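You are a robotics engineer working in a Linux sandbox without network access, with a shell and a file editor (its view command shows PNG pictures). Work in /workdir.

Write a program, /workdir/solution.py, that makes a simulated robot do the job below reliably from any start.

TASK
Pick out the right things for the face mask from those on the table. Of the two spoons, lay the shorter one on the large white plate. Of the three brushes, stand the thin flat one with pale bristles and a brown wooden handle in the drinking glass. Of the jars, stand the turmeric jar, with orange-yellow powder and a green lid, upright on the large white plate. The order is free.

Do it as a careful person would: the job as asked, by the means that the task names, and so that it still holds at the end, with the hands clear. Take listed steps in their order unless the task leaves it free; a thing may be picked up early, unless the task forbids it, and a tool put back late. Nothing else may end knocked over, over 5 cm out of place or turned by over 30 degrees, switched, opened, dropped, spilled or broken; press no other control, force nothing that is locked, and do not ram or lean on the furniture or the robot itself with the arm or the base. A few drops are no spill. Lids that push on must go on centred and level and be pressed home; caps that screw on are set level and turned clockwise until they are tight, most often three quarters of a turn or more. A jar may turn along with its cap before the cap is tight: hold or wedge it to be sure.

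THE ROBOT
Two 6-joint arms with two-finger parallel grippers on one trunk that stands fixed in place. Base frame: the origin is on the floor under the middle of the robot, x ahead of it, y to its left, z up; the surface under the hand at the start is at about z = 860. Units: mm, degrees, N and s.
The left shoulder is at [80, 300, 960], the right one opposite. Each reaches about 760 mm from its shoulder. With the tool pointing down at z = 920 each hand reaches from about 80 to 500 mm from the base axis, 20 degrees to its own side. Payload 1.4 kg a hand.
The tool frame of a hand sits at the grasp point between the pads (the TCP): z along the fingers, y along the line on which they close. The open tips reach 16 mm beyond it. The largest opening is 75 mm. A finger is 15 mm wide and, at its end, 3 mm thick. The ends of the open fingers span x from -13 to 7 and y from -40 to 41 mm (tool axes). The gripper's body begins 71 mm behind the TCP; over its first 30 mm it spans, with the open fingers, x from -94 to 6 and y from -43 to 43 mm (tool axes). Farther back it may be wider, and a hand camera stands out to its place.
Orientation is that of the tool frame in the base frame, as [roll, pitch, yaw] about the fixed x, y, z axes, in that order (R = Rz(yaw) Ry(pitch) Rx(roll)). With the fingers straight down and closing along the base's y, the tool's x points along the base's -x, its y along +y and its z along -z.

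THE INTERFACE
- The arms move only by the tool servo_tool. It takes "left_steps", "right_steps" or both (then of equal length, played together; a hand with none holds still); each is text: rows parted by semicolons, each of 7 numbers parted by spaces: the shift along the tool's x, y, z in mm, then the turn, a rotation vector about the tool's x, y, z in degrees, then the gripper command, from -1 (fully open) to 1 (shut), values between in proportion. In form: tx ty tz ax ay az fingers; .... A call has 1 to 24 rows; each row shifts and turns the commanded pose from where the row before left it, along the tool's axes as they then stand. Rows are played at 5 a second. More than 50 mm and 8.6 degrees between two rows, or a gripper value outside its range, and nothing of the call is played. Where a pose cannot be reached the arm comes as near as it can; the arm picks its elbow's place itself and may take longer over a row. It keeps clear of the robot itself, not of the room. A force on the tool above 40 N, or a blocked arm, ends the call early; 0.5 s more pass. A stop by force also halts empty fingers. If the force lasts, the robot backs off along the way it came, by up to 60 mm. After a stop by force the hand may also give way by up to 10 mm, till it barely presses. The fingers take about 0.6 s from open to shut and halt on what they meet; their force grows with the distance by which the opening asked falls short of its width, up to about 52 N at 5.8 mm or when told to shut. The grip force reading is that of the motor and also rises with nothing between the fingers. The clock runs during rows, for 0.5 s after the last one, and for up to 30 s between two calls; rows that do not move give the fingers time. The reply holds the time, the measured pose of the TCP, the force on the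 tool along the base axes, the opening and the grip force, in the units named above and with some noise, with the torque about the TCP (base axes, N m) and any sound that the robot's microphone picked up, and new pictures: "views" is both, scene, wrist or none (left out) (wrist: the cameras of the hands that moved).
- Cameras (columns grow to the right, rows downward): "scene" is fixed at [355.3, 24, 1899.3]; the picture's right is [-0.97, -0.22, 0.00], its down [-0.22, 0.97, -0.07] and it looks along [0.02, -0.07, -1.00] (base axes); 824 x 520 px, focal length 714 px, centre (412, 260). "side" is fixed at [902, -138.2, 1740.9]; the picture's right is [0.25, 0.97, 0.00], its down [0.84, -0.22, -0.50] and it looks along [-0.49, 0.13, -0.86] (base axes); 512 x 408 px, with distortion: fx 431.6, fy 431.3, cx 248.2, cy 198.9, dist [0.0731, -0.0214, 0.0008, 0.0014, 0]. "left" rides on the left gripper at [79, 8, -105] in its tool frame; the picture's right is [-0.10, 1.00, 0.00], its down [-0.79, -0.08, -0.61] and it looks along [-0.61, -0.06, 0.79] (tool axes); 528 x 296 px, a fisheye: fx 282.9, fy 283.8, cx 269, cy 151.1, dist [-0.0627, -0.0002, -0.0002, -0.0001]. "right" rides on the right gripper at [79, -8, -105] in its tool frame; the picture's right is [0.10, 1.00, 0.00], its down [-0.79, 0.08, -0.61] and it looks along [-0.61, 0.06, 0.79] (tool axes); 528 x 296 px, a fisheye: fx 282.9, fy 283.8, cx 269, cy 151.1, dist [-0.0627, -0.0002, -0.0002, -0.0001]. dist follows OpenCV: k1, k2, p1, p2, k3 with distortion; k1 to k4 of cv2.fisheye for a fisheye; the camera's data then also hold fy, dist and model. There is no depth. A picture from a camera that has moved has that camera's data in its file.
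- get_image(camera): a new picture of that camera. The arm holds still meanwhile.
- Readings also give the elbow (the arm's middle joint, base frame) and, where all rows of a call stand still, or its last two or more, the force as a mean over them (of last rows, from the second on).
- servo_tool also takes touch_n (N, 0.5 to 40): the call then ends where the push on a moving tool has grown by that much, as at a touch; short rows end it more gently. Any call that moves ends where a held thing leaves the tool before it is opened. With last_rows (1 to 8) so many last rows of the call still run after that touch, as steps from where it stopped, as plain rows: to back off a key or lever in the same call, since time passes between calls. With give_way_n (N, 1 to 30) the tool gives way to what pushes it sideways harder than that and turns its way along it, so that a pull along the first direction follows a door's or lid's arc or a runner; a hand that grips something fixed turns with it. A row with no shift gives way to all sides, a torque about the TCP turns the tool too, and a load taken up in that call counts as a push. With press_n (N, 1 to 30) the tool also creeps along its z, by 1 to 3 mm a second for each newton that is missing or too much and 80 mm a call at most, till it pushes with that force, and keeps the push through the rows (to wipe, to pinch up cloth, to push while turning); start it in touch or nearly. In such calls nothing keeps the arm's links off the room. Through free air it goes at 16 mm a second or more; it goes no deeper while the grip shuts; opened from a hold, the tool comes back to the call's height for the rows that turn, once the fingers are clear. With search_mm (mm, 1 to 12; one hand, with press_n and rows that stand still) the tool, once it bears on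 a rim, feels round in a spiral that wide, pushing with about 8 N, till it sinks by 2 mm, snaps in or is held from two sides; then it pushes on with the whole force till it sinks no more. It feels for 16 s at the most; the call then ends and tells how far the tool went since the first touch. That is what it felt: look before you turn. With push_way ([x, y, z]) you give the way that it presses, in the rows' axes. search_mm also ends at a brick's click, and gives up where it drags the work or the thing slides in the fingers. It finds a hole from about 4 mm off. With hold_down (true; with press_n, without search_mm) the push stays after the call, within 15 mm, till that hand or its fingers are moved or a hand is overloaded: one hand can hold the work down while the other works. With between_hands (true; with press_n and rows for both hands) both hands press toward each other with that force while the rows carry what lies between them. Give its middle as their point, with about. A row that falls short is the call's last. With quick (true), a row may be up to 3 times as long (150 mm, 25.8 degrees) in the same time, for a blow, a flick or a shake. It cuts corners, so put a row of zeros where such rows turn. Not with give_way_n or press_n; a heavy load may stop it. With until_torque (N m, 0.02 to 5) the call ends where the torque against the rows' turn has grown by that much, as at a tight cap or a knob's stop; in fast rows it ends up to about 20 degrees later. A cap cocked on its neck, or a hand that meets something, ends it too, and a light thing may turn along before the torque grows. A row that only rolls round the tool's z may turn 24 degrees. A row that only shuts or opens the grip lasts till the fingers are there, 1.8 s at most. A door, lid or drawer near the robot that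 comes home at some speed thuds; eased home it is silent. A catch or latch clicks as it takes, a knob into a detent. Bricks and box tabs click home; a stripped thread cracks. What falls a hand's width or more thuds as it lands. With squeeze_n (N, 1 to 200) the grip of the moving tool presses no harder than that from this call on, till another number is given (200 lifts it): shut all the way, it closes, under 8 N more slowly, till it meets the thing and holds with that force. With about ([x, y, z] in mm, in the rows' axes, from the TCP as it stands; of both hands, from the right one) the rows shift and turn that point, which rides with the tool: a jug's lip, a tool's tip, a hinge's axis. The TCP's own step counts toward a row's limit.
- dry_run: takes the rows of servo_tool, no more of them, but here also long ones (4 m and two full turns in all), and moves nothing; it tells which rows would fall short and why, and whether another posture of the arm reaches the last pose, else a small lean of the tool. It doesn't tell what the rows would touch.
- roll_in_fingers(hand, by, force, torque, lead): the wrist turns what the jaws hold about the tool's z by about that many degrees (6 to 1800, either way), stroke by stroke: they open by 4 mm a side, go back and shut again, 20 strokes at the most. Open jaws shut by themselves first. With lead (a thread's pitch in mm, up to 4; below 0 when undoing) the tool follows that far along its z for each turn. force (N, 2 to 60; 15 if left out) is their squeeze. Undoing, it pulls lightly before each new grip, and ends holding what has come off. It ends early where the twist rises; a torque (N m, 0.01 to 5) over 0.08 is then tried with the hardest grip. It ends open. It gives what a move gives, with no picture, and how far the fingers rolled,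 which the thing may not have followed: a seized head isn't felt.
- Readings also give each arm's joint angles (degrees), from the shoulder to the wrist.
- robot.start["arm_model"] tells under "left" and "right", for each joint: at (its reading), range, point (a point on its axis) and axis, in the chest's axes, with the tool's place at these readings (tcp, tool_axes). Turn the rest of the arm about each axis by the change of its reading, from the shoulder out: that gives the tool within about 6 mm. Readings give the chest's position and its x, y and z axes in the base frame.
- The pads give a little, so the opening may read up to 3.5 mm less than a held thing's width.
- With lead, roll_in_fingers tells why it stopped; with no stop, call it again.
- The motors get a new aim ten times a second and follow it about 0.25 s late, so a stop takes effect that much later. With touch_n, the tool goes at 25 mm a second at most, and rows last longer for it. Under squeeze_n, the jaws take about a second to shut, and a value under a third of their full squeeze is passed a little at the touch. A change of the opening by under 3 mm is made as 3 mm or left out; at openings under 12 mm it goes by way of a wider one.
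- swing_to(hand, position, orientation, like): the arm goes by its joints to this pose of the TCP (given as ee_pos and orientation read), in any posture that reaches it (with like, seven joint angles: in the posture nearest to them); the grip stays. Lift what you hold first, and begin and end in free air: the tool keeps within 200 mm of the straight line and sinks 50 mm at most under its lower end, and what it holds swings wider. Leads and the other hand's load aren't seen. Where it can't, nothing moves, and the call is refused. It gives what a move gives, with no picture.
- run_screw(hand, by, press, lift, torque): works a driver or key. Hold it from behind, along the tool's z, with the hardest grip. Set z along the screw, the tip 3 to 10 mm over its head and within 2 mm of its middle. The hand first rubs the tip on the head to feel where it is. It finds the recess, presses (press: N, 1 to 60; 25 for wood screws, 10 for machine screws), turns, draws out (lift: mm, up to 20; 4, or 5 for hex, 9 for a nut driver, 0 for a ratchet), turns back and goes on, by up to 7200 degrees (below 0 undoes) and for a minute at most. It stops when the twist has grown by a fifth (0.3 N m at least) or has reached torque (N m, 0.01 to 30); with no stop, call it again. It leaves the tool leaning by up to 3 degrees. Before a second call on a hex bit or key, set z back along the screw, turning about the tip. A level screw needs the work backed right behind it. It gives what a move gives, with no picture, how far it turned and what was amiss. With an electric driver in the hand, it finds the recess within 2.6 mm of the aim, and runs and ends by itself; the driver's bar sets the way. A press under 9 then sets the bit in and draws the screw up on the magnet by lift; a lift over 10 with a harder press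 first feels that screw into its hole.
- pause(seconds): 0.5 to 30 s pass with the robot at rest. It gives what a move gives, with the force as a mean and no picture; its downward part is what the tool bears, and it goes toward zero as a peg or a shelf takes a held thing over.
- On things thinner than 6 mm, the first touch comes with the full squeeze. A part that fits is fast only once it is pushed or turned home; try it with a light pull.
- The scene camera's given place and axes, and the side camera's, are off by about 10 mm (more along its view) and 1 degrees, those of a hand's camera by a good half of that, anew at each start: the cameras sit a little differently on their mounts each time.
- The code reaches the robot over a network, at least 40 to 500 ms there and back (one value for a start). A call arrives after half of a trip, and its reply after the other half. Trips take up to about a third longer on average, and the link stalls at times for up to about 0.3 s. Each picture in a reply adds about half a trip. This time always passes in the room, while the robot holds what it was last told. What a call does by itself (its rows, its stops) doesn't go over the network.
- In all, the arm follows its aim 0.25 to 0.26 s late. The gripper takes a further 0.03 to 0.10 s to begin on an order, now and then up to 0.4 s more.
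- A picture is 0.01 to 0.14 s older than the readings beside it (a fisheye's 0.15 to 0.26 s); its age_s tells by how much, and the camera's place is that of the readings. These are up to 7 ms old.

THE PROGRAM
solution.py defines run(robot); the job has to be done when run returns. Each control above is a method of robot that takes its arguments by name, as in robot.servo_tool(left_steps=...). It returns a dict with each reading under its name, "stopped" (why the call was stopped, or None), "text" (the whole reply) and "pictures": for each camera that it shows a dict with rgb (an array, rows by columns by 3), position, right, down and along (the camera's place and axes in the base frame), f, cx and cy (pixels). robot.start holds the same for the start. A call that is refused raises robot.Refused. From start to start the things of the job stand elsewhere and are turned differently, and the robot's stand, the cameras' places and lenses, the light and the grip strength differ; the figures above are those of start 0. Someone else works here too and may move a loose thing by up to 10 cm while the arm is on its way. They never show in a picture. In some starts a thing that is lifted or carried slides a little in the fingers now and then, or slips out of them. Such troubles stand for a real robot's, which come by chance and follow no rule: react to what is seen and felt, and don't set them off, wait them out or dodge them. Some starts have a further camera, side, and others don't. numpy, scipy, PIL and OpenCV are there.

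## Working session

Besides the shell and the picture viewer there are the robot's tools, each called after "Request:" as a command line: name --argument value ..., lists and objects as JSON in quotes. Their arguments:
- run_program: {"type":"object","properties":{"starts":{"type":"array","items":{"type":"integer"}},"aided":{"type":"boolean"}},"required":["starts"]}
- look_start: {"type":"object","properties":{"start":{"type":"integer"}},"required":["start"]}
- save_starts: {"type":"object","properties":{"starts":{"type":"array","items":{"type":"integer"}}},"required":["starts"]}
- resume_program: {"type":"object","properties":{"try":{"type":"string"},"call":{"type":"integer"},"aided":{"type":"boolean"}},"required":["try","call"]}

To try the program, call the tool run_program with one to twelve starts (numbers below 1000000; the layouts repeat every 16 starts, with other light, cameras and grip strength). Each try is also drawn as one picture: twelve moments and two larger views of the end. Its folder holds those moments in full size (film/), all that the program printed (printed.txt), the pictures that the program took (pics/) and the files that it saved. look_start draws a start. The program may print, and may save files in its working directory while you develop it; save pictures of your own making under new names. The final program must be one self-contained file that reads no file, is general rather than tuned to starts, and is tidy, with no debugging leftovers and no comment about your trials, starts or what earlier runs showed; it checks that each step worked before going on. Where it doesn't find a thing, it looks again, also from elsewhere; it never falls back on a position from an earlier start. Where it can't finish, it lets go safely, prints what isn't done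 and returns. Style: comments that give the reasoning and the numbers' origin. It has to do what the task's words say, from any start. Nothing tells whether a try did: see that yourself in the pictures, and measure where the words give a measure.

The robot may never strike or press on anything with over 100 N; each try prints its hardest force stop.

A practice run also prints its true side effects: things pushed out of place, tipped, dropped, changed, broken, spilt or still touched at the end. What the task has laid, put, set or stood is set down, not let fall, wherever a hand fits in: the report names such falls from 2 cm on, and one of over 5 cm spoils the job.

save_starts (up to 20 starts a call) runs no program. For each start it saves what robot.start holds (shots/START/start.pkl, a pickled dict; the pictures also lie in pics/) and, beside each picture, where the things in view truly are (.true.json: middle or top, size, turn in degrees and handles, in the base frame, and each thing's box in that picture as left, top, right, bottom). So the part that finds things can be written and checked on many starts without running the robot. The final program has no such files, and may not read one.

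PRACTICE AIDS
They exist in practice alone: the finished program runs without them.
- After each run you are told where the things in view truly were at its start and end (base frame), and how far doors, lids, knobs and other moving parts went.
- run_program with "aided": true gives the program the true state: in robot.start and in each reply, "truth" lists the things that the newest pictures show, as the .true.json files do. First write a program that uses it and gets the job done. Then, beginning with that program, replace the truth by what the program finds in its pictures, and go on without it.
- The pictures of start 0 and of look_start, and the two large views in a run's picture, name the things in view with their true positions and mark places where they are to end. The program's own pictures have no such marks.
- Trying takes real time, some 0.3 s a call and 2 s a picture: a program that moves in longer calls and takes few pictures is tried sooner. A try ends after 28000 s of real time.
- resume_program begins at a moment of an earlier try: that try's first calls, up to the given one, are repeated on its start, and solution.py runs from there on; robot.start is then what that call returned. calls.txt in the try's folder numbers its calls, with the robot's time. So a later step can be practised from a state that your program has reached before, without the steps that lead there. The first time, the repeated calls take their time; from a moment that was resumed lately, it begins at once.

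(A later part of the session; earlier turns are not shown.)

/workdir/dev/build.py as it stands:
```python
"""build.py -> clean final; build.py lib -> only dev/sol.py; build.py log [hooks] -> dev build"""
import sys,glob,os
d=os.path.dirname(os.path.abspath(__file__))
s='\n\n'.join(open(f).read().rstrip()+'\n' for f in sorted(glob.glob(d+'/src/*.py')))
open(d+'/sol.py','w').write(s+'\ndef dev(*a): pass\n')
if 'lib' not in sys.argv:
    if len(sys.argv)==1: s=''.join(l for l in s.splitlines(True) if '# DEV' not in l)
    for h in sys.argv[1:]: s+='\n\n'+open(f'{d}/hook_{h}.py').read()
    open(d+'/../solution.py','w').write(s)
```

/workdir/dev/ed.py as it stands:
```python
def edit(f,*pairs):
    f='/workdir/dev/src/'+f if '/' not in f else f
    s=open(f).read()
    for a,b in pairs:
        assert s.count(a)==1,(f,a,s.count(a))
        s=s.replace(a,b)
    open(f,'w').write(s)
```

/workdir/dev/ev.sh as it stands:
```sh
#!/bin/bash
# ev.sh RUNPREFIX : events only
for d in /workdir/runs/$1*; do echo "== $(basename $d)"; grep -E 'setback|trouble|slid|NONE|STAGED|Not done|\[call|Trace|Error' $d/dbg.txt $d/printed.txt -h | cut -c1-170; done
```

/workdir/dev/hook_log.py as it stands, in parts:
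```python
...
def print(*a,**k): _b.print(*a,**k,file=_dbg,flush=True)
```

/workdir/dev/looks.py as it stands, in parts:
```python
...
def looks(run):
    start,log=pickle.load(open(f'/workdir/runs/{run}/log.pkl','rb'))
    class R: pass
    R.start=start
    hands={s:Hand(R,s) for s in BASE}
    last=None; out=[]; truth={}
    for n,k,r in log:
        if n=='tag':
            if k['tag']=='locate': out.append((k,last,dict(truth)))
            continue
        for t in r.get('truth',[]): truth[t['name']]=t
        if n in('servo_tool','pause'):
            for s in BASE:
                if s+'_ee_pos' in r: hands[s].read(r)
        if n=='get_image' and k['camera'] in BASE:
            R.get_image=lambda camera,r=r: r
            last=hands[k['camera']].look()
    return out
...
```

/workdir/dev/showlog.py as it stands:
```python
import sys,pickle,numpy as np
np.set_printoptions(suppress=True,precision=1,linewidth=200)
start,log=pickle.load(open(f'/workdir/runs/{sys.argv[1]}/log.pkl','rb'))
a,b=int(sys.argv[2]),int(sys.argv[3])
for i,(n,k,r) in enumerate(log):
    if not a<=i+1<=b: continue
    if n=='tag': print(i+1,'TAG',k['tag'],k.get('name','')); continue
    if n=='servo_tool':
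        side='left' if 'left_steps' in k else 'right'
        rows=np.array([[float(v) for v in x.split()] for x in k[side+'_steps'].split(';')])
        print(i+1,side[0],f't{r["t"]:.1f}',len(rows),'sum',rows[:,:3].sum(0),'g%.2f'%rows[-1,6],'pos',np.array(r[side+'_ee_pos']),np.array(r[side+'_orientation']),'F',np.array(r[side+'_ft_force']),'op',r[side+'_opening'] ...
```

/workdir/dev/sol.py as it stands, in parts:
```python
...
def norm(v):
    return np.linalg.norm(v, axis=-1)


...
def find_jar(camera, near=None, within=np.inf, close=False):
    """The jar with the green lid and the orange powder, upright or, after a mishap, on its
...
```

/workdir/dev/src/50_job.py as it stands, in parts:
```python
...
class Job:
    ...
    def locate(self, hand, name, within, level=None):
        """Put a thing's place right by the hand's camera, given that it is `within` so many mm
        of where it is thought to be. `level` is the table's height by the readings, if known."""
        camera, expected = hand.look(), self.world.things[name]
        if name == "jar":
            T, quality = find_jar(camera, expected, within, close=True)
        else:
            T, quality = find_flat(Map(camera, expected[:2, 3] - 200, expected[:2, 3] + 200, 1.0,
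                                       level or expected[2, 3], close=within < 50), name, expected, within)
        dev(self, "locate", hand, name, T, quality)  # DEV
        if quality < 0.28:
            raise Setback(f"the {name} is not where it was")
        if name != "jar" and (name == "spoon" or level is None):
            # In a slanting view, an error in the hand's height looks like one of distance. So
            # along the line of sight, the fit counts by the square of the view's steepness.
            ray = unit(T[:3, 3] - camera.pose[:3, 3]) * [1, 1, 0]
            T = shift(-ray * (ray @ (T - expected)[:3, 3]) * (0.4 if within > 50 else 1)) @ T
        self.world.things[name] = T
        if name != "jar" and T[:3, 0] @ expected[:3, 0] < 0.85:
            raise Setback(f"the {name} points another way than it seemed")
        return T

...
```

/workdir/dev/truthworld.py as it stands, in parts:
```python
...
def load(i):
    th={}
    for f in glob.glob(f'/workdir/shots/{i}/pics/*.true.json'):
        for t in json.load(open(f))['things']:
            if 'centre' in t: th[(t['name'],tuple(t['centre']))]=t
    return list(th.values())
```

```bash
cd /workdir; sed -n '/ plan jar/,$p' runs/012_start7/dbg.txt | cut -c1-150; python3 dev/showlog.py 012_start7 46 56 | cut -c1-220; cd dev; python3 looks.py 012_start7 brush 0 200
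```

```text
 39 t64 plan jar left cost 0.03 lean 46 direct
 41 t71 locate jar q1.00 [445.9  71.  851.3] y0 d[  4.9 -19.9  -8.7] TRUE [444.  89. 906.] y92 t0
 44 t74 locate jar q1.44 [446.7  78.4 857.5] y0 d[0.8 7.3 6.2] TRUE [444.  89. 906.] y92 t0
 47 t79 locate jar q1.63 [446.2  80.1 859.4] y0 d[-0.6  1.7  1.9] TRUE [444.  89. 906.] y92 t0
 47 t79 off jar [ 1.3 -2.6 -1.4]
 48 t82 grip jar 60.9 F55.8 offset [-4.1 -1.8]
 51 t87 slid jar 0 at [438.6  75.7 946.1] op 49.9
 52 t90 setback jar stopped in row 6 (left hand): the held thing left the tool; the commanded pose is now the measured one at [427.2  76.1 979.9] op 0
   note plate [0.75] [668. 185. 860.]
   note glass [1.0] [591.   9. 860.]
   note jar [0.7] [425. 100. 855.]
   note spoon [0.8, 1.2] [709. 183. 860.]
   note brush [0.87, 1.07, -0.42] [ 614. -104.  860.]
 55 t97 survey p[668. 185.] g[591.   9.] j[425. 100.] sD[709. 183.] b[ 614. -104.]
 55 t97 plan jar left cost 0.03 lean 46 direct
 57 t103 locate jar q1.10 [426.9  89.3 853.2] y0 d[  2.2 -10.7  -6.8] TRUE [425. 104. 906.] y78 t0
 60 t107 locate jar q1.55 [427.   92.4 856.4] y0 d[0.1 3.1 3.2] TRUE [425. 104. 906.] y78 t0
 63 t111 locate jar q1.79 [427.5  96.1 859.4] y0 d[0.5 3.7 3. ] TRUE [425. 104. 906.] y78 t0
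 63 t111 off jar [-1.1 -4.7 -3.5]
 64 t114 grip jar 59.6 F56.3 offset [-3.2 -3.1]
 75 t129 goal plate q0.39 [669.2 184.3 860. ] y0 d[0.1 0.3 0. ] TRUE [667. 189. 871.] y-175 t0
 84 t140 down jar True rest [637.1 192.  866. ] y80 miss [ 6.1 -0.8  3.9] op 59.3 TRUE [639. 191. 913.] y157 t2
   note plate [0.76] [669. 184. 860.]
   note glass [1.0] [592.   8. 860.]
   note jar [0.78] [641. 185. 860.]
   note spoon [0.79, 1.19] [709. 180. 860.]
   note brush [0.87, 1.07, -0.41] [ 615. -105.  860.]
 90 t150 survey p[669. 184.] g[592.   8.] jD[641. 185.] sD[709. 180.] b[ 615. -105.]
 90 t150 plan brush right cost 0.74 lean 40 STAGED
 92 t157 locate brush q0.82 [ 604.1 -105.1  860. ] y-36 d[-11.    0.2   0. ] TRUE [ 612. -102.  864.] y-32 t0
 96 t162 locate brush q0.35 [ 606.2 -123.3  860. ] y141 d[  0.3 -18.6   0. ] TRUE [ 658. -160.  864.] y-37 t0
 96 t162 setback brush the brush points another way than it seemed at [ 597.4 -108.3  913.3] op 42.0
   note plate [0.76] [669. 184. 860.]
   note glass [1.0] [592.   8. 860.]
   note jar [0.78] [641. 185. 860.]
   note spoon [0.79, 1.19] [709. 180. 860.]
   note brush [0.83, 0.87, -0.41] [ 662. -165.  860.]
100 t171 survey p[669. 184.] g[592.   8.] jD[641. 185.] sD[709. 180.] b[ 662. -165.]
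100 t171 plan brush NONE
   note plate [0.76] [669. 184. 860.]
   note glass [1.0] [592.   8. 860.]
   note jar [0.78] [641. 185. 860.]
   note spoon [0.79, 1.19] [709. 180. 860.]
   note brush [0.84, 1.04, -0.41] [ 662. -165.  860.]
101 t171 survey p[669. 184.] g[592.   8.] jD[641. 185.] sD[709. 180.] b[ 662. -165.]
101 t171 plan brush NONE
   note plate [0.76] [669. 184. 860.]
   note glass [1.0] [592.   8. 860.]
   note jar [0.78] [641. 185. 860.]
   note spoon [0.79, 1.19] [709. 180. 860.]
   note brush [0.84, 1.04, -0.41] [ 662. -165.  860.]
102 t171 survey p[669. 184.] g[592.   8.] jD[641. 185.] sD[709. 180.] b[ 662. -165.]
Not done: stand the flat brush in the glass
46 l t58.8 8 sum [ -1.5   8.6 -73.2] g0.25 pos [655.4 197.5 953.7] [133.6   7.   77. ] F [ 5.2 -2.5  0.2] op 28.4 0.1 
47 l t64.1 23 sum [ 379.    66.3 -296.1] g0.25 pos [ 258.9  518.2 1035.3] [-179.7   25.4 -132.3] F [ 1.6 -0.7 -1.5] op 28.4 0.0 
49 TAG survey None
50 TAG plan jar
51 l t70.6 22 sum [-188.6 -190.9  167.5] g-1.00 pos [425.1 192.8 983.1] [167.5  32.8  84.1] F [-5.6  0.6 -2.8] op 74.9 0.1 
53 TAG locate jar
54 l t73.2 5 sum [-31.8  12.9  85.8] g-1.00 pos [442.3 113.2 937.7] [179.8  45.5  90. ] F [ 0.5  1.  -0.1] op 74.9 0.1 
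55 l t74.5 3 sum [-1.6  3.6  2. ] g-1.00 pos [448.4 111.1 938.6] [179.3  45.6  89.6] F [-4.3  0.8 -2.1] op 74.9 0.0 
```

View /workdir/runs/012_start7/film.png

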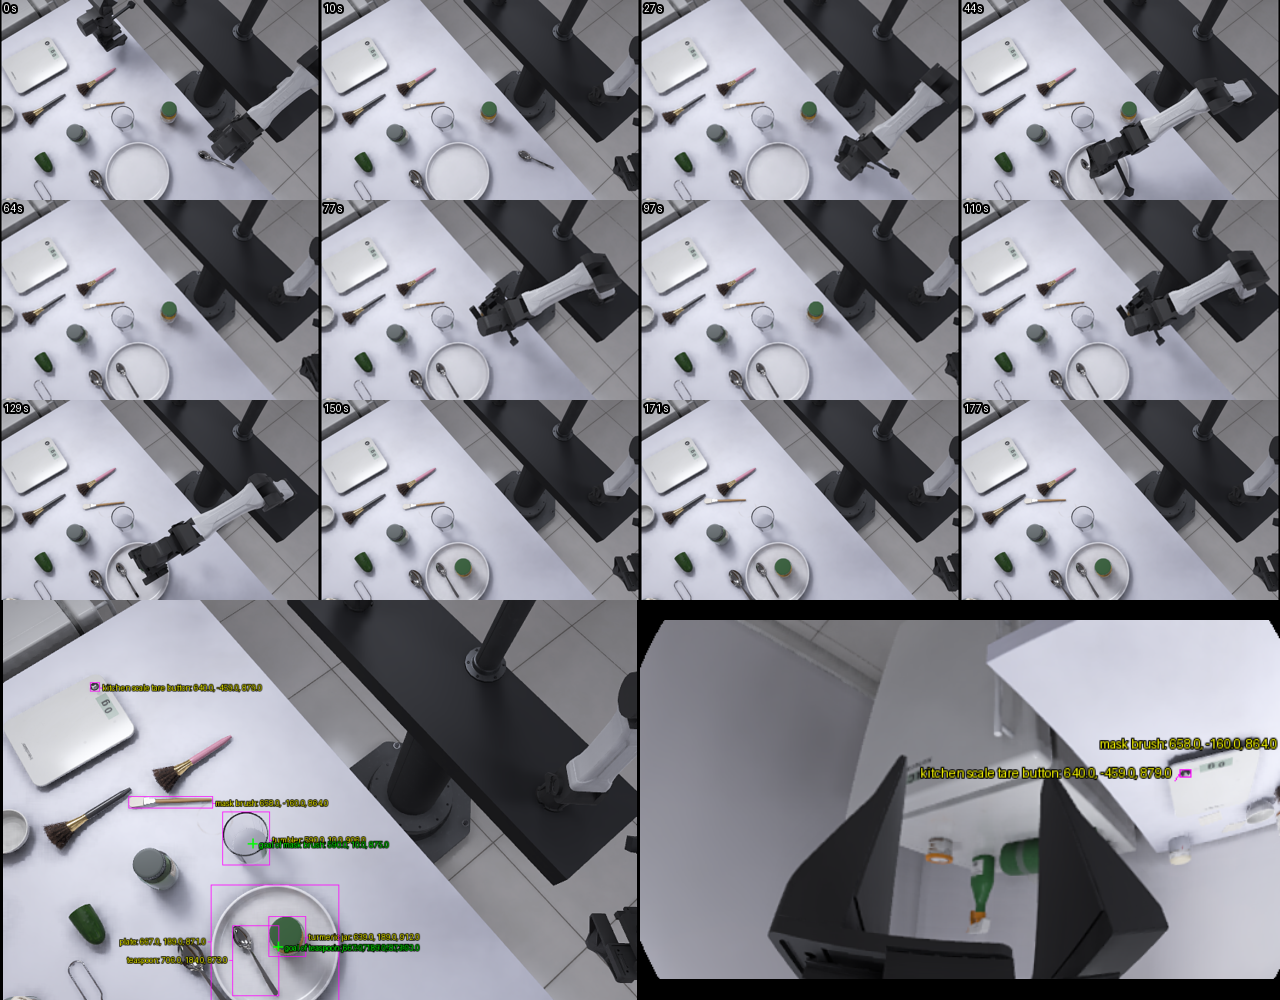

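View /workdir/dev/out/s.png

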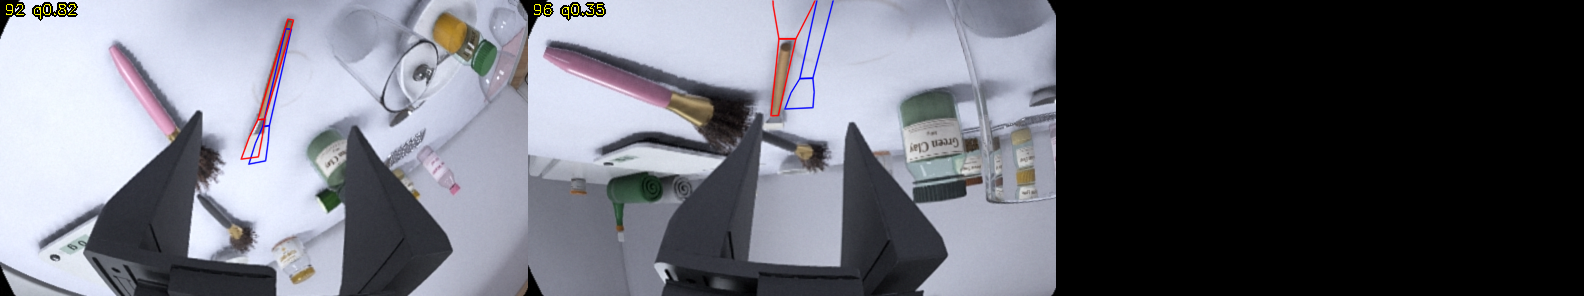

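```bash
cd /workdir/dev; cat tplan.py; cat tworld.py | head -40; ls; python3 - <<'EOF'
import json,glob
for s in range(16):
    f=glob.glob(f'/workdir/shots/{s}/pics/*scene*.true.json')[0]
    t=json.load(open(f)); t=t if isinstance(t,list) else t.get('things',t)
    d={x['name']:x for x in t}
    print(s,*[f"{n[:5]} {d[n]['centre'][:2]} {d[n]['yaw']:.0f} |" if n in d else n+' -' for n in('mask brush','teaspoon','turmeric jar','tumbler','plate')])
EOF
```

```text
from truthworld import *; import time
def desc(G): return f"flip{int(G[1,1]<0)} lean{np.degrees(np.arcsin(-G[2,0])):.0f}"
for i in range(16):
    w=TW(load(i)); out=f'{i:2d} '
    for name in ('spoon','jar','brush','brush'):
        t=time.time(); p=choose_plan(w,name)
        if p is None: out+=f'| {name} NONE '; break
        pl=p.places_of(w); r,k=best_place(p.side,name,p.grasp,pl,w.posts(but=name)); st=p.places_of is not GOAL_PLACES[name]
        G=w.things[name]@p.grasp; Tp=pl.rest[k]@p.grasp
        out+=f"| {name}{'*' if st else ''} {p.side[0]} {p.cost:.2f}/{r:.2f} l{np.degrees(np.arcsin(-p.grasp[2,0])):.0f} r{inverse(p.side,G)[0][5]:.0f} t{np.degrees(np.arccos(-Tp[2,2])):.0f} {time.time()-t:.0f}s "
        w.things[name]=pl.rest[k]
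        if name=='brush' and not st: break
    print(out,flush=True)
from twrist import *
import sol
NM.update(glass='tumbler',plate='plate')
def drawworld(M,w):
    im=M.rgb.clip(0,255).astype(np.uint8).copy()
    for col,P in (((255,0,0),w.posts(clutter=False)),((0,0,255),w.clutter)):
        for x,y,ring,half,top in P:
            p=M.pixels(np.array([x,y,865.])); cv2.circle(im,(int(p[0]),int(p[1])),int((ring+half)/M.step),col if top<910 or col[0] else (0,200,0),1)
    a,b=M.pixels(carry(w.edge,[[0,-600,0],[0,600,0]])).astype(int); cv2.line(im,tuple(a),tuple(b),(255,128,0),1)
    return np.ascontiguousarray(np.rot90(im))
if __name__=='__main__':
  ims=[]; Q=[]
  sol.print=lambda *a: Q.append(a[2])
  for run in sorted(glob.glob('/workdir/runs/'+sys.argv[1])):
    run=run.split('/')[-1]; k=0; w=World(0); S=[x for x in tagged(run) if x[1]['tag']=='survey' and x[2]=='scene'][1:]
    for j,(i,t,cam,p,tr) in enumerate(S):
        t0=time.time(); M=Map(Camera(p),(200,-620),(900,620),1.5); last=w.things; w=World(0); line=f'{run[-6:]} {i:3d}'
        for n in('plate','glass','jar','spoon','brush'):
            ok=w.note(M,n,last.get(n)); th=[x for x in tr if x['name']==NM[n]]
            line+=f' |{n[0]} '+','.join(f'{q:.2f}'[-3:] if 0<q<1 else f'{q:.1f}' for q in Q[-1])
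            if not ok or not th: line+=' MISS' if th else ' n/a'; continue
            T=w.things[n]; e=carry(T,[0,0,0 if n!='jar' else 46])[:2]-th[0]['centre'][:2]
            if n=='plate': e0=e; continue
            dy=(yaw_of(T)-th[0]['yaw']+180)%360-180
            line+=f' {norm(e-e0):.0f}'+('*' if norm(e-e0)>22 or (n in('spoon','brush') and abs(dy)>15) else '')+('D' if n in GOAL and w.done(n) else '')
        w.note_the_rest(M); print(line,f'{time.time()-t0:.1f}s',len(w.clutter),flush=True)
        if j==len(S)-1 or (j==0 and len(ims)<3): ims.append(drawworld(M,w))
  save(tile(ims[:12],3,640))
__pycache__
armlib.py
build.py
cam.py
crop.py
data.py
ed.py
ev.sh
hook_dev.py
hook_log.py
hook_spoontest.py
hook_truth.py
inhand.py
kin.py
looks.py
out
sag.py
sheet.py
showlog.py
sol.py
src
t1.py
t2.py
t3.py
tagsheet.py
tclut.py
tlog.py
tmount.py
tplan.py
tpow.py
tpow2.py
truthworld.py
tscene.py
tworld.py
twrist.py
vdata.py
0 mask  [340.0, -202.0] -86 | teasp [353.0, 154.0] 149 | turme [421.0, -173.0] 81 | tumbl [549.0, -157.0] 27 | plate [611.0, 80.0] -56 |
1 mask  [491.0, -67.0] 178 | teasp [441.0, 211.0] -40 | turme [450.0, 63.0] -117 | tumbl [581.0, 17.0] 58 | plate [743.0, 246.0] -103 |
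2 mask  [495.0, -198.0] 150 | teasp [435.0, 230.0] -82 | turme [419.0, -41.0] 173 | tumbl [658.0, -217.0] 84 | plate [669.0, 58.0] 134 |
3 mask  [517.0, -275.0] -172 | teasp [473.0, 76.0] 111 | turme [463.0, -180.0] -169 | tumbl [619.0, -178.0] -117 | plate [688.0, 103.0] 5 |
4 mask  [458.0, -227.0] 129 | teasp [418.0, 194.0] -86 | turme [445.0, -41.0] -167 | tumbl [621.0, -109.0] 6 | plate [654.0, 83.0] 81 |
5 mask  [409.0, -109.0] 6 | teasp [428.0, 289.0] 99 | turme [374.0, -32.0] 3 | tumbl [509.0, -3.0] -59 | plate [584.0, 181.0] 87 |
6 mask  [383.0, -338.0] -15 | teasp [449.0, 163.0] -13 | turme [386.0, -248.0] -7 | tumbl [427.0, -116.0] -166 | plate [612.0, -13.0] 6 |
7 mask  [612.0, -102.0] -32 | teasp [416.0, 329.0] -63 | turme [444.0, 89.0] 92 | tumbl [590.0, 10.0] -90 | plate [667.0, 189.0] -175 |
8 mask  [511.0, -111.0] 79 | teasp [455.0, 251.0] 93 | turme [482.0, 54.0] 152 | tumbl [684.0, -123.0] 75 | plate [676.0, 151.0] -9 |
9 mask  [449.0, -232.0] -83 | teasp [462.0, 135.0] -61 | turme [514.0, -84.0] 157 | tumbl [669.0, -104.0] -34 | plate [720.0, 99.0] -13 |
10 mask  [459.0, -315.0] 49 | teasp [432.0, 97.0] 121 | turme [440.0, -102.0] 87 | tumbl [588.0, -220.0] 114 | plate [651.0, -4.0] 8 |
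11 mask  [393.0, -193.0] 50 | teasp [372.0, 249.0] 66 | turme [462.0, -41.0] -60 | tumbl [581.0, -8.0] -122 | plate [651.0, 207.0] 98 |
12 mask  [417.0, -284.0] 4 | teasp [355.0, 235.0] 115 | turme [416.0, -32.0] -153 | tumbl [471.0, -168.0] 36 | plate [632.0, 53.0] -165 |
13 mask  [419.0, -196.0] -156 | teasp [483.0, 163.0] -88 | turme [463.0, 34.0] -82 | tumbl [632.0, -211.0] 83 | plate [681.0, 105.0] 6 |
14 mask  [406.0, -195.0] 58 | teasp [454.0, 136.0] -117 | turme [507.0, -98.0] -5 | tumbl [643.0, -137.0] -148 | plate [655.0, 141.0] 5 |
15 mask  [508.0, -208.0] 175 | teasp [479.0, 308.0] 82 | turme [432.0, 11.0] -120 | tumbl [689.0, -102.0] 147 | plate [709.0, 130.0] 40 |
```

```bash
cd /workdir/dev; python3 - <<'EOF'
from ed import edit
edit('50_job.py',("find_jar(camera, expected, within, close=True)","find_jar(camera, expected, within, close=within < 50)"))
EOF
python3 build.py log dev; cat truthworld.py
```

```text
import json,glob,pickle
from sol import *
NAMES={'mask brush':'brush','teaspoon':'spoon','turmeric jar':'jar','tumbler':'glass','plate':'plate'}
class TW:
    def __init__(s,truth):
        s.eye=np.array([355.,24,1899]); s.things={}; s.clutter=[]
        for t in truth:
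            if t['name'] in NAMES: s.things[NAMES[t['name']]]=shift(*t['centre'][:2],t['foot_top_z'][0] if t['foot_top_z'][0]>862 else 860)@turn(2,t['yaw'])
            if t['name']=='small glass bowl': b=np.array(t['centre'][:2])
        s.edge=b[0]-350
        s.clutter=np.array([[*(b+[60,-500]),0,31,956]]+[[*(b+[-120+k,-650]),0,r,860+2*r] for k,r in ((-80,6),(-60,6),(-40,7),(-20,7),(0,7),(20,8),(45,12),(70,16))]+[[*(b+[100,-280+k]),0,8,875] for k in range(-90,91,15)]+[[*b,0,50,909]])
    def posts(s,but=None): return np.concatenate([s.clutter]+[posts_of(n,T) for n,T in s.things.items() if n!=but])
    def on_plate(s,n): return n in s.things and norm((s.things[n]-s.things['plate'])[:2,3])<85
    def table_under(s,p): return p[...,0]-s.edge
    def room(s,p): return np.minimum(p[...,0]-s.edge, norm(p[...,:2]-s.things['plate'][:2,3])-111)
def load(i):
    th={}
    for f in glob.glob(f'/workdir/shots/{i}/pics/*.true.json'):
        for t in json.load(open(f))['things']:
            if 'centre' in t: th[(t['name'],tuple(t['centre']))]=t
    return list(th.values())
```

Request:
run_program --starts '[10,11,12,13,14,15,16,17,19,23]' --aided true

```text
start 10: the program ran to its end; ended at 239 s after 145 calls; force stops 0; side effects: none; picture: runs/013_start10/film.png
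truly, at the start (base frame, mm): mask brush middle [459.0, -315.0, 864.0], turned 49.0 degrees; tumbler middle [588.0, -220.0, 906.0], turned 114.0 degrees; turmeric jar middle [440.0, -102.0, 906.0], turned 87.0 degrees; plate middle [651.0, -4.0, 871.0], turned 8.0 degrees; teaspoon middle [432.0, 97.0, 867.0], turned 121.0 degrees; small glass bowl middle [740.0, 200.0, 884.0], turned -90.0 degrees; tea strainer middle [730.0, 400.0, 884.0], turned 75.0 degrees; makeup brush middle [620.0, -450.0, 876.0], turned 0.0 degrees; lid middle [440.0, -102.0, 949.0], turned 87.0 degrees; sponge middle [730.0, 570.0, 876.0]
truly, at the end (base frame, mm): mask brush middle [598.0, -202.0, 938.0], turned 55.0 degrees; tumbler middle [588.0, -220.0, 906.0], turned 114.0 degrees; turmeric jar middle [609.0, -7.0, 912.0], turned 57.0 degrees; plate middle [651.0, -4.0, 871.0], turned 8.0 degrees; teaspoon middle [693.0, -3.0, 873.0], turned 91.0 degrees; makeup brush middle [620.0, -450.0, 876.0], turned 0.0 degrees

start 11: the program ran to its end; ended at 186 s after 126 calls; force stops 0; side effects: none; picture: runs/013_start11/film.png
truly, at the start (base frame, mm): mask brush middle [393.0, -193.0, 864.0], turned 50.0 degrees; tumbler middle [581.0, -8.0, 906.0], turned -122.0 degrees; turmeric jar middle [462.0, -41.0, 906.0], turned -60.0 degrees; plate middle [651.0, 207.0, 871.0], turned 98.0 degrees; teaspoon middle [372.0, 249.0, 867.0], turned 66.0 degrees; makeup brush middle [570.0, -200.0, 876.0], turned 0.0 degrees; lid middle [462.0, -41.0, 949.0], turned -60.0 degrees; kitchen scale tare button middle [640.0, -459.0, 879.0], slid to -0.0 (shut 0.0, open 2.0); small glass bowl middle [690.0, 450.0, 884.0], turned -90.0 degrees; kitchen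 scale middle [730.0, -410.0, 869.0], turned -94.0 degrees; spoon middle [790.0, 170.0, 869.0], turned -90.0 degrees; makeup brush middle [790.0, -230.0, 876.0], turned 0.0 degrees; green clay jar middle [750.0, -50.0, 906.0], turned -90.0 degrees; lid middle [750.0, -50.0, 949.0], turned -90.0 degrees
truly, at the end (base frame, mm): mask brush middle [595.0, 7.0, 938.0], turned 46.0 degrees; tumbler middle [581.0, -8.0, 906.0], turned -122.0 degrees; turmeric jar middle [619.0, 228.0, 912.0], turned -69.0 degrees; plate middle [651.0, 207.0, 871.0], turned 97.0 degrees; teaspoon middle [670.0, 177.0, 873.0], turned -125.0 degrees; kitchen scale tare button middle [640.0, -459.0, 879.0], slid to -0.0 (shut 0.0, open 2.0)
truly, parts that move: kitchen scale tare button slides from 0 (shut) to 2 (open) mm: -0 at the start, -0 to -0 on the way, -0 at the end

start 12: the program ran to its end; ended at 261 s after 154 calls; force stops 0; side effects: none; picture: runs/013_start12/film.png
truly, at the start (base frame, mm): mask brush middle [417.0, -284.0, 864.0], turned 4.0 degrees; tumbler middle [471.0, -168.0, 906.0], turned 36.0 degrees; turmeric jar middle [416.0, -32.0, 906.0], turned -153.0 degrees; plate middle [632.0, 53.0, 871.0], turned -165.0 degrees; teaspoon middle [355.0, 235.0, 867.0], turned 115.0 degrees; small glass bowl middle [640.0, 300.0, 884.0], turned -90.0 degrees; kitchen scale tare button middle [590.0, -609.0, 879.0], slid to -0.0 (shut 0.0, open 2.0); makeup brush middle [520.0, -350.0, 876.0], turned 0.0 degrees; tea strainer middle [630.0, 500.0, 884.0], turned 75.0 degrees; lid middle [416.0, -32.0, 949.0], turned -153.0 degrees; kitchen scale middle [680.0, -560.0, 869.0], turned -94.0 degrees; large glass bowl middle [800.0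, 335.0, 895.0], turned -90.0 degrees; sponge middle [630.0, 670.0, 876.0]
truly, at the end (base frame, mm): mask brush middle [492.0, -165.0, 938.0], turned 16.0 degrees; tumbler middle [471.0, -168.0, 906.0], turned 36.0 degrees; turmeric jar middle [605.0, 58.0, 912.0], turned -133.0 degrees; plate middle [632.0, 53.0, 871.0], turned -165.0 degrees; teaspoon middle [679.0, 34.0, 873.0], turned 57.0 degrees; makeup brush middle [520.0, -350.0, 876.0], turned 0.0 degrees; kitchen scale tare button middle [590.0, -609.0, 879.0], slid to -0.0 (shut 0.0, open 2.0); tea strainer middle [630.0, 500.0, 884.0], turned 75.0 degrees; sponge middle [630.0, 670.0, 876.0]
truly, parts that move: kitchen scale tare button slides from 0 (shut) to 2 (open) mm: -0 at the start, -0 to -0 on the way, -0 at the end

start 13: the program ran to its end; ended at 259 s after 160 calls; force stops 0; side effects: none; picture: runs/013_start13/film.png
truly, at the start (base frame, mm): mask brush middle [419.0, -196.0, 864.0], turned -156.0 degrees; tumbler middle [632.0, -211.0, 906.0], turned 83.0 degrees; turmeric jar middle [463.0, 34.0, 906.0], turned -82.0 degrees; plate middle [681.0, 105.0, 871.0], turned 6.0 degrees; teaspoon middle [483.0, 163.0, 867.0], turned -88.0 degrees; makeup brush middle [570.0, -300.0, 876.0], turned 0.0 degrees; lid middle [463.0, 34.0, 949.0], turned -82.0 degrees; small glass bowl middle [690.0, 350.0, 884.0], turned -90.0 degrees; kitchen scale tare button middle [640.0, -559.0, 879.0], slid to -0.0 (shut 0.0, open 2.0); green clay jar middle [750.0, -150.0, 906.0], turned -90.0 degrees; lid middle [750.0, -150.0, 949.0], turned -90.0 degrees; kitchen scale middle [730.0, -510.0, 869.0], turned -94.0 degrees; tea strainer middle [680.0, 550.0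, 884.0], turned 75.0 degrees; makeup brush middle [790.0, -330.0, 876.0], turned 0.0 degrees
truly, at the end (base frame, mm): mask brush middle [657.0, -210.0, 938.0], turned 26.0 degrees; tumbler middle [636.0, -213.0, 906.0], turned 81.0 degrees; turmeric jar middle [653.0, 128.0, 912.0], turned -42.0 degrees; plate middle [681.0, 105.0, 871.0], turned 6.0 degrees; teaspoon middle [708.0, 89.0, 873.0], turned 45.0 degrees; kitchen scale tare button middle [640.0, -559.0, 879.0], slid to -0.0 (shut 0.0, open 2.0); makeup brush middle [570.0, -300.0, 876.0], turned 0.0 degrees
truly, parts that move: kitchen scale tare button slides from 0 (shut) to 2 (open) mm: -0 at the start, -0 to -0 on the way, -0 at the end

start 14: the program ran to its end; ended at 191 s after 119 calls; force stops 0; side effects: none; picture: runs/013_start14/film.png
truly, at the start (base frame, mm): mask brush middle [406.0, -195.0, 864.0], turned 58.0 degrees; tumbler middle [643.0, -137.0, 906.0], turned -148.0 degrees; turmeric jar middle [507.0, -98.0, 906.0], turned -5.0 degrees; plate middle [655.0, 141.0, 871.0], turned 5.0 degrees; teaspoon middle [454.0, 136.0, 867.0], turned -117.0 degrees; makeup brush middle [570.0, -300.0, 876.0], turned 0.0 degrees; lid middle [507.0, -98.0, 949.0], turned -5.0 degrees; small glass bowl middle [690.0, 350.0, 884.0], turned -90.0 degrees; kitchen scale tare button middle [640.0, -559.0, 879.0], slid to -0.0 (shut 0.0, open 2.0); green clay jar middle [750.0, -150.0, 906.0], turned -90.0 degrees; lid middle [750.0, -150.0, 949.0], turned -90.0 degrees; kitchen scale middle [730.0, -510.0, 869.0], turned -94.0 degrees; tea strainer middle [680.0, 550.0, 884.0], turned 75.0 degrees; makeup brush middle [790.0, -330.0, 876.0], turned 0.0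 degrees
truly, at the end (base frame, mm): mask brush middle [664.0, -135.0, 938.0], turned 14.0 degrees; tumbler middle [643.0, -137.0, 906.0], turned -148.0 degrees; turmeric jar middle [636.0, 149.0, 912.0], turned 25.0 degrees; plate middle [655.0, 141.0, 871.0], turned 5.0 degrees; teaspoon middle [701.0, 134.0, 873.0], turned -99.0 degrees; kitchen scale tare button middle [640.0, -559.0, 879.0], slid to -0.0 (shut 0.0, open 2.0); makeup brush middle [570.0, -300.0, 876.0], turned 0.0 degrees
truly, parts that move: kitchen scale tare button slides from 0 (shut) to 2 (open) mm: -0 at the start, -0 to -0 on the way, -0 at the end

start 15: the program ran to its end; ended at 277 s after 155 calls; force stops 0; side effects: none; picture: runs/013_start15/film.png
truly, at the start (base frame, mm): mask brush middle [508.0, -208.0, 864.0], turned 175.0 degrees; tumbler middle [689.0, -102.0, 906.0], turned 147.0 degrees; turmeric jar middle [432.0, 11.0, 906.0], turned -120.0 degrees; plate middle [709.0, 130.0, 871.0], turned 40.0 degrees; teaspoon middle [479.0, 308.0, 867.0], turned 82.0 degrees; makeup brush middle [620.0, -300.0, 876.0], turned 0.0 degrees; lid middle [432.0, 11.0, 949.0], turned -120.0 degrees; small glass bowl middle [740.0, 350.0, 884.0], turned -90.0 degrees; kitchen scale tare button middle [690.0, -559.0, 879.0], slid to -0.0 (shut 0.0, open 2.0); green clay jar middle [800.0, -150.0, 906.0], turned -90.0 degrees; lid middle [800.0, -150.0, 949.0], turned -90.0 degrees; tea strainer middle [730.0, 550.0, 884.0], turned 75.0 degrees; kitchen scale middle [780.0, -510.0, 869.0], turned -94.0 degrees
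truly, at the end (base frame, mm): mask brush middle [669.0, -107.0, 937.0], turned -163.0 degrees; tumbler middle [689.0, -102.0, 906.0], turned 147.0 degrees; turmeric jar middle [673.0, 151.0, 912.0], turned -110.0 degrees; plate middle [709.0, 130.0, 871.0], turned 40.0 degrees; teaspoon middle [729.0, 105.0, 873.0], turned 36.0 degrees
truly, parts that move: kitchen scale tare button slides from 0 (shut) to 2 (open) mm: -0 at the start, -0 to -0 on the way, -0 at the end

start 16: the program ran to its end; ended at 195 s after 128 calls; force stops 0; side effects: none; picture: runs/013_start16/film.png
truly, at the start (base frame, mm): mask brush middle [340.0, -202.0, 864.0], turned -86.0 degrees; tumbler middle [549.0, -157.0, 906.0], turned 27.0 degrees; turmeric jar middle [421.0, -173.0, 906.0], turned 81.0 degrees; plate middle [611.0, 80.0, 871.0], turned -56.0 degrees; teaspoon middle [353.0, 154.0, 867.0], turned 149.0 degrees; lid middle [421.0, -173.0, 949.0], turned 81.0 degrees; makeup brush middle [520.0, -350.0, 876.0], turned 0.0 degrees; small glass bowl middle [640.0, 300.0, 884.0], turned -90.0 degrees; green clay jar middle [700.0, -200.0, 906.0], turned -90.0 degrees; lid middle [700.0, -200.0, 949.0], turned -90.0 degrees; tea strainer middle [630.0, 500.0, 884.0], turned 75.0 degrees; kitchen scale tare button middle [590.0, -609.0, 879.0], slid to -0.0 (shut 0.0, open 2.0); makeup brush middle [740.0, -380.0, 876.0], turned 0.0 degrees; kitchen scale middle [680.0, -560.0, 869.0], turned -94.0 degrees; large glass bowl middle [800.0, 335.0, 895.0], turned -90.0 degrees; sponge middle [630.0, 670.0, 876.0]
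truly, at the end (base frame, mm): mask brush middle [567.0, -166.0, 937.0], turned -25.0 degrees; tumbler middle [549.0, -157.0, 906.0], turned 27.0 degrees; turmeric jar middle [587.0, 101.0, 912.0], turned 108.0 degrees; plate middle [611.0, 80.0, 871.0], turned -56.0 degrees; teaspoon middle [640.0, 49.0, 873.0], turned -137.0 degrees; makeup brush middle [520.0, -350.0, 876.0], turned 0.0 degrees; kitchen scale tare button middle [590.0, -609.0, 879.0], slid to -0.0 (shut 0.0, open 2.0)
truly, parts that move: kitchen scale tare button slides from 0 (shut) to 2 (open) mm: -0 at the start, -0 to -0 on the way, -0 at the end

start 17: the program ran to its end; ended at 274 s after 167 calls; force stops 0; side effects: none; picture: runs/013_start17/film.png
truly, at the start (base frame, mm): mask brush middle [491.0, -67.0, 864.0], turned 178.0 degrees; tumbler middle [581.0, 17.0, 906.0], turned 58.0 degrees; turmeric jar middle [450.0, 63.0, 906.0], turned -117.0 degrees; plate middle [743.0, 246.0, 871.0], turned -103.0 degrees; teaspoon middle [441.0, 211.0, 867.0], turned -40.0 degrees; lid middle [450.0, 63.0, 949.0], turned -117.0 degrees; makeup brush middle [620.0, -200.0, 876.0], turned 0.0 degrees; kitchen scale tare button middle [690.0, -459.0, 879.0], slid to -0.0 (shut 0.0, open 2.0); small glass bowl middle [740.0, 450.0, 884.0], turned -90.0 degrees; kitchen scale middle [780.0, -410.0, 869.0], turned -94.0 degrees
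truly, at the end (base frame, mm): mask brush middle [599.0, 26.0, 938.0], turned 25.0 degrees; tumbler middle [581.0, 17.0, 906.0], turned 58.0 degrees; turmeric jar middle [708.0, 259.0, 912.0], turned -58.0 degrees; plate middle [743.0, 246.0, 871.0], turned -103.0 degrees; teaspoon middle [760.0, 222.0, 873.0], turned 49.0 degrees
truly, parts that move: kitchen scale tare button slides from 0 (shut) to 2 (open) mm: -0 at the start, -0 to -0 on the way, -0 at the end

start 19: the program ran to its end; ended at 313 s after 205 calls; force stops 0; side effects: none; picture: runs/013_start19/film.png
truly, at the start (base frame, mm): mask brush middle [517.0, -275.0, 864.0], turned -172.0 degrees; tumbler middle [619.0, -178.0, 906.0], turned -117.0 degrees; turmeric jar middle [463.0, -180.0, 906.0], turned -169.0 degrees; plate middle [688.0, 103.0, 871.0], turned 5.0 degrees; teaspoon middle [473.0, 76.0, 867.0], turned 111.0 degrees; small glass bowl middle [740.0, 300.0, 884.0], turned -90.0 degrees; kitchen scale tare button middle [690.0, -609.0, 879.0], slid to -0.0 (shut 0.0, open 2.0); makeup brush middle [620.0, -350.0, 876.0], turned 0.0 degrees; lid middle [463.0, -180.0, 949.0], turned -169.0 degrees; tea strainer middle [730.0, 500.0, 884.0], turned 75.0 degrees
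truly, at the end (base frame, mm): mask brush middle [640.0, -182.0, 937.0], turned -18.0 degrees; tumbler middle [619.0, -178.0, 906.0], turned -117.0 degrees; turmeric jar middle [656.0, 128.0, 912.0], turned -131.0 degrees; plate middle [688.0, 103.0, 871.0], turned 5.0 degrees; teaspoon middle [706.0, 64.0, 873.0], turned -151.0 degrees; makeup brush middle [620.0, -350.0, 876.0], turned 0.0 degrees
truly, parts that move: kitchen scale tare button slides from 0 (shut) to 2 (open) mm: -0 at the start, -0 to -0 on the way, -0 at the end

start 23: the program ran to its end; ended at 277 s after 182 calls; force stops 0; side effects: none; picture: runs/013_start23/film.png
truly, at the start (base frame, mm): mask brush middle [612.0, -102.0, 864.0], turned -32.0 degrees; tumbler middle [590.0, 10.0, 906.0], turned -90.0 degrees; turmeric jar middle [444.0, 89.0, 906.0], turned 92.0 degrees; plate middle [667.0, 189.0, 871.0], turned -175.0 degrees; teaspoon middle [416.0, 329.0, 867.0], turned -63.0 degrees; makeup brush middle [570.0, -200.0, 876.0], turned 0.0 degrees; lid middle [444.0, 89.0, 949.0], turned 92.0 degrees; kitchen scale tare button middle [640.0, -459.0, 879.0], slid to -0.0 (shut 0.0, open 2.0); kitchen scale middle [730.0, -410.0, 869.0], turned -94.0 degrees; small glass bowl middle [690.0, 450.0, 884.0], turned -90.0 degrees; makeup brush middle [790.0, -230.0, 876.0], turned 0.0 degrees; green clay jar middle [750.0, -50.0, 906.0], turned -90.0 degrees; lid middle [750.0, -50.0, 949.0], turned -90.0 degrees
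truly, at the end (base frame, mm): mask brush middle [609.0, 3.0, 938.0], turned -28.0 degrees; tumbler middle [590.0, 10.0, 906.0], turned -90.0 degrees; turmeric jar middle [621.0, 177.0, 912.0], turned 101.0 degrees; plate middle [667.0, 189.0, 871.0], turned -175.0 degrees; teaspoon middle [681.0, 209.0, 873.0], turned -62.0 degrees; kitchen scale tare button middle [640.0, -459.0, 879.0], slid to -0.0 (shut 0.0, open 2.0)
truly, parts that move: kitchen scale tare button slides from 0 (shut) to 2 (open) mm: -0 at the start, -0 to -0 on the way, -0 at the end
```

```bash
cd /workdir; dev/ev.sh 013; cat > dev/moved.py <<'EOF'
"""moved.py glob: jumps of true poses while not held"""
import sys,glob,pickle,numpy as np
for d in sorted(glob.glob('/workdir/runs/'+sys.argv[1])):
    start,log=pickle.load(open(d+'/log.pkl','rb')); last={t['name']:t for t in start.get('truth',[]) if 'centre' in t}; held=set(); out=[]; c=0
    for n,k,r in log:
        if n=='tag':
            if k['tag']=='grip': held.add({'brush':'mask brush','spoon':'teaspoon','jar':'turmeric jar'}[k['name']])
            continue
        c+=1
        for t in r.get('truth',[]):
            if t['name'] in('mask brush','teaspoon','turmeric jar','tumbler','plate'):
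                p=last.get(t['name'])
                if p and t['name'] not in held and np.linalg.norm(np.subtract(t['centre'],p['centre']))>2.5:
                    out.append(f"{t['name']} c{c} {p['centre'][:2]}->{t['centre'][:2]} {np.linalg.norm(np.subtract(t['centre'],p['centre'])):.0f}mm {t['yaw']-p['yaw']:.0f}deg")
                last[t['name']]=t
    print(d.split('/')[-1],'; '.join(out))
EOF
python3 dev/moved.py '01[123]*'
```

```text
== 013_start10
 21 t39 setback spoon stopped in row 6 (left hand): the held thing left the tool; the commanded pose is now the measured one at [412.  103.  904.2] op 0.0
== 013_start11
== 013_start12
  7 t16 setback spoon the spoon is not where it was at [352.  269.4 951.2] op 75.1
 15 t34 setback spoon the spoon is not where it was at [342.9 239.2 919.2] op 42.1
 39 t75 setback spoon stopped in row 6 (left hand): the held thing left the tool; the commanded pose is now the measured one at [403.1 258.  904. ] op 0.0
== 013_start13
 72 t121 plan brush right cost 0.16 lean -0 STAGED
111 t183 setback brush the brush is not where it was at [ 430.1 -207.1  917. ] op 42.0
== 013_start14
== 013_start15
 75 t138 plan brush right cost 0.36 lean 10 STAGED
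== 013_start16
== 013_start17
 82 t138 plan brush right cost 0.23 lean 25 STAGED
== 013_start19
 29 t46 setback spoon stopped in row 3 (left hand): the held thing left the tool; the commanded pose is now the measured one at [475.5  53.4 909.6] op 0.0
115 t183 plan brush right cost 0.24 lean 20 STAGED
== 013_start23
 72 t117 plan brush right cost 0.67 lean 40 STAGED
011_start0 mask brush c100 [340.0, -202.0]->[345.0, -202.0] 5mm -1deg
011_start1 teaspoon c20 [441.0, 211.0]->[440.0, 207.0] 4mm 3deg; turmeric jar c54 [450.0, 63.0]->[447.0, 62.0] 3mm 0deg; mask brush c98 [491.0, -67.0]->[491.0, -76.0] 9mm -1deg
011_start2 teaspoon c20 [435.0, 230.0]->[439.0, 230.0] 4mm -1deg; turmeric jar c42 [419.0, -41.0]->[421.0, -45.0] 4mm -8deg; turmeric jar c60 [421.0, -45.0]->[421.0, -48.0] 3mm -5deg; turmeric jar c191 [422.0, -51.0]->[418.0, -54.0] 5mm 0deg; mask brush c232 [495.0, -198.0]->[491.0, -206.0] 9mm 0deg
012_start3 teaspoon c8 [473.0, 76.0]->[479.0, 151.0] 75mm -3deg; teaspoon c31 [479.0, 151.0]->[477.0, 148.0] 4mm 0deg; turmeric jar c59 [463.0, -180.0]->[460.0, -183.0] 4mm 1deg; mask brush c123 [517.0, -275.0]->[519.0, -281.0] 6mm 0deg
012_start4 teaspoon c21 [418.0, 194.0]->[401.0, 192.0] 17mm 4deg; turmeric jar c52 [445.0, -41.0]->[443.0, -43.0] 3mm 0deg; mask brush c96 [458.0, -227.0]->[465.0, -222.0] 9mm 0deg
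012_start5 teaspoon c20 [428.0, 289.0]->[435.0, 290.0] 7mm 4deg; turmeric jar c52 [374.0, -32.0]->[372.0, -35.0] 4mm 2deg; mask brush c109 [409.0, -109.0]->[409.0, -106.0] 3mm 1deg
012_start6 teaspoon c21 [449.0, 163.0]->[448.0, 159.0] 4mm 2deg; turmeric jar c51 [386.0, -248.0]->[389.0, -245.0] 4mm 0deg; mask brush c93 [383.0, -338.0]->[384.0, -332.0] 6mm 0deg
012_start7 mask brush c93 [612.0, -102.0]->[658.0, -160.0] 74mm -5deg
012_start8 teaspoon c21 [455.0, 251.0]->[449.0, 250.0] 6mm -2deg; turmeric jar c52 [482.0, 54.0]->[481.0, 51.0] 3mm 0deg
012_start9 
013_start10 teaspoon c20 [432.0, 97.0]->[428.0, 95.0] 4mm -4deg; mask brush c120 [459.0, -315.0]->[450.0, -306.0] 13mm 1deg
013_start11 teaspoon c21 [372.0, 249.0]->[362.0, 254.0] 11mm -2deg; mask brush c98 [393.0, -193.0]->[390.0, -191.0] 4mm 1deg
013_start12 teaspoon c14 [355.0, 235.0]->[417.0, 256.0] 65mm 7deg; turmeric jar c88 [416.0, -32.0]->[414.0, -34.0] 3mm 0deg; mask brush c132 [417.0, -284.0]->[419.0, -297.0] 13mm 0deg
013_start13 mask brush c88 [419.0, -196.0]->[416.0, -190.0] 7mm -1deg; tumbler c156 [632.0, -211.0]->[636.0, -213.0] 4mm -3deg
013_start14 mask brush c95 [406.0, -195.0]->[413.0, -199.0] 8mm 2deg
013_start15 teaspoon c20 [479.0, 308.0]->[484.0, 307.0] 5mm 2deg
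013_start16 teaspoon c21 [353.0, 154.0]->[351.0, 151.0] 4mm -2deg; mask brush c108 [340.0, -202.0]->[346.0, -202.0] 6mm -1deg
013_start17 teaspoon c20 [441.0, 211.0]->[440.0, 207.0] 4mm 2deg
013_start19 teaspoon c8 [473.0, 76.0]->[504.0, 28.0] 57mm -1deg; teaspoon c27 [504.0, 28.0]->[497.0, 31.0] 8mm -3deg; turmeric jar c82 [463.0, -180.0]->[460.0, -184.0] 5mm 1deg; mask brush c148 [517.0, -275.0]->[519.0, -283.0] 8mm -1deg
013_start23 teaspoon c21 [416.0, 329.0]->[423.0, 332.0] 8mm -3deg
```

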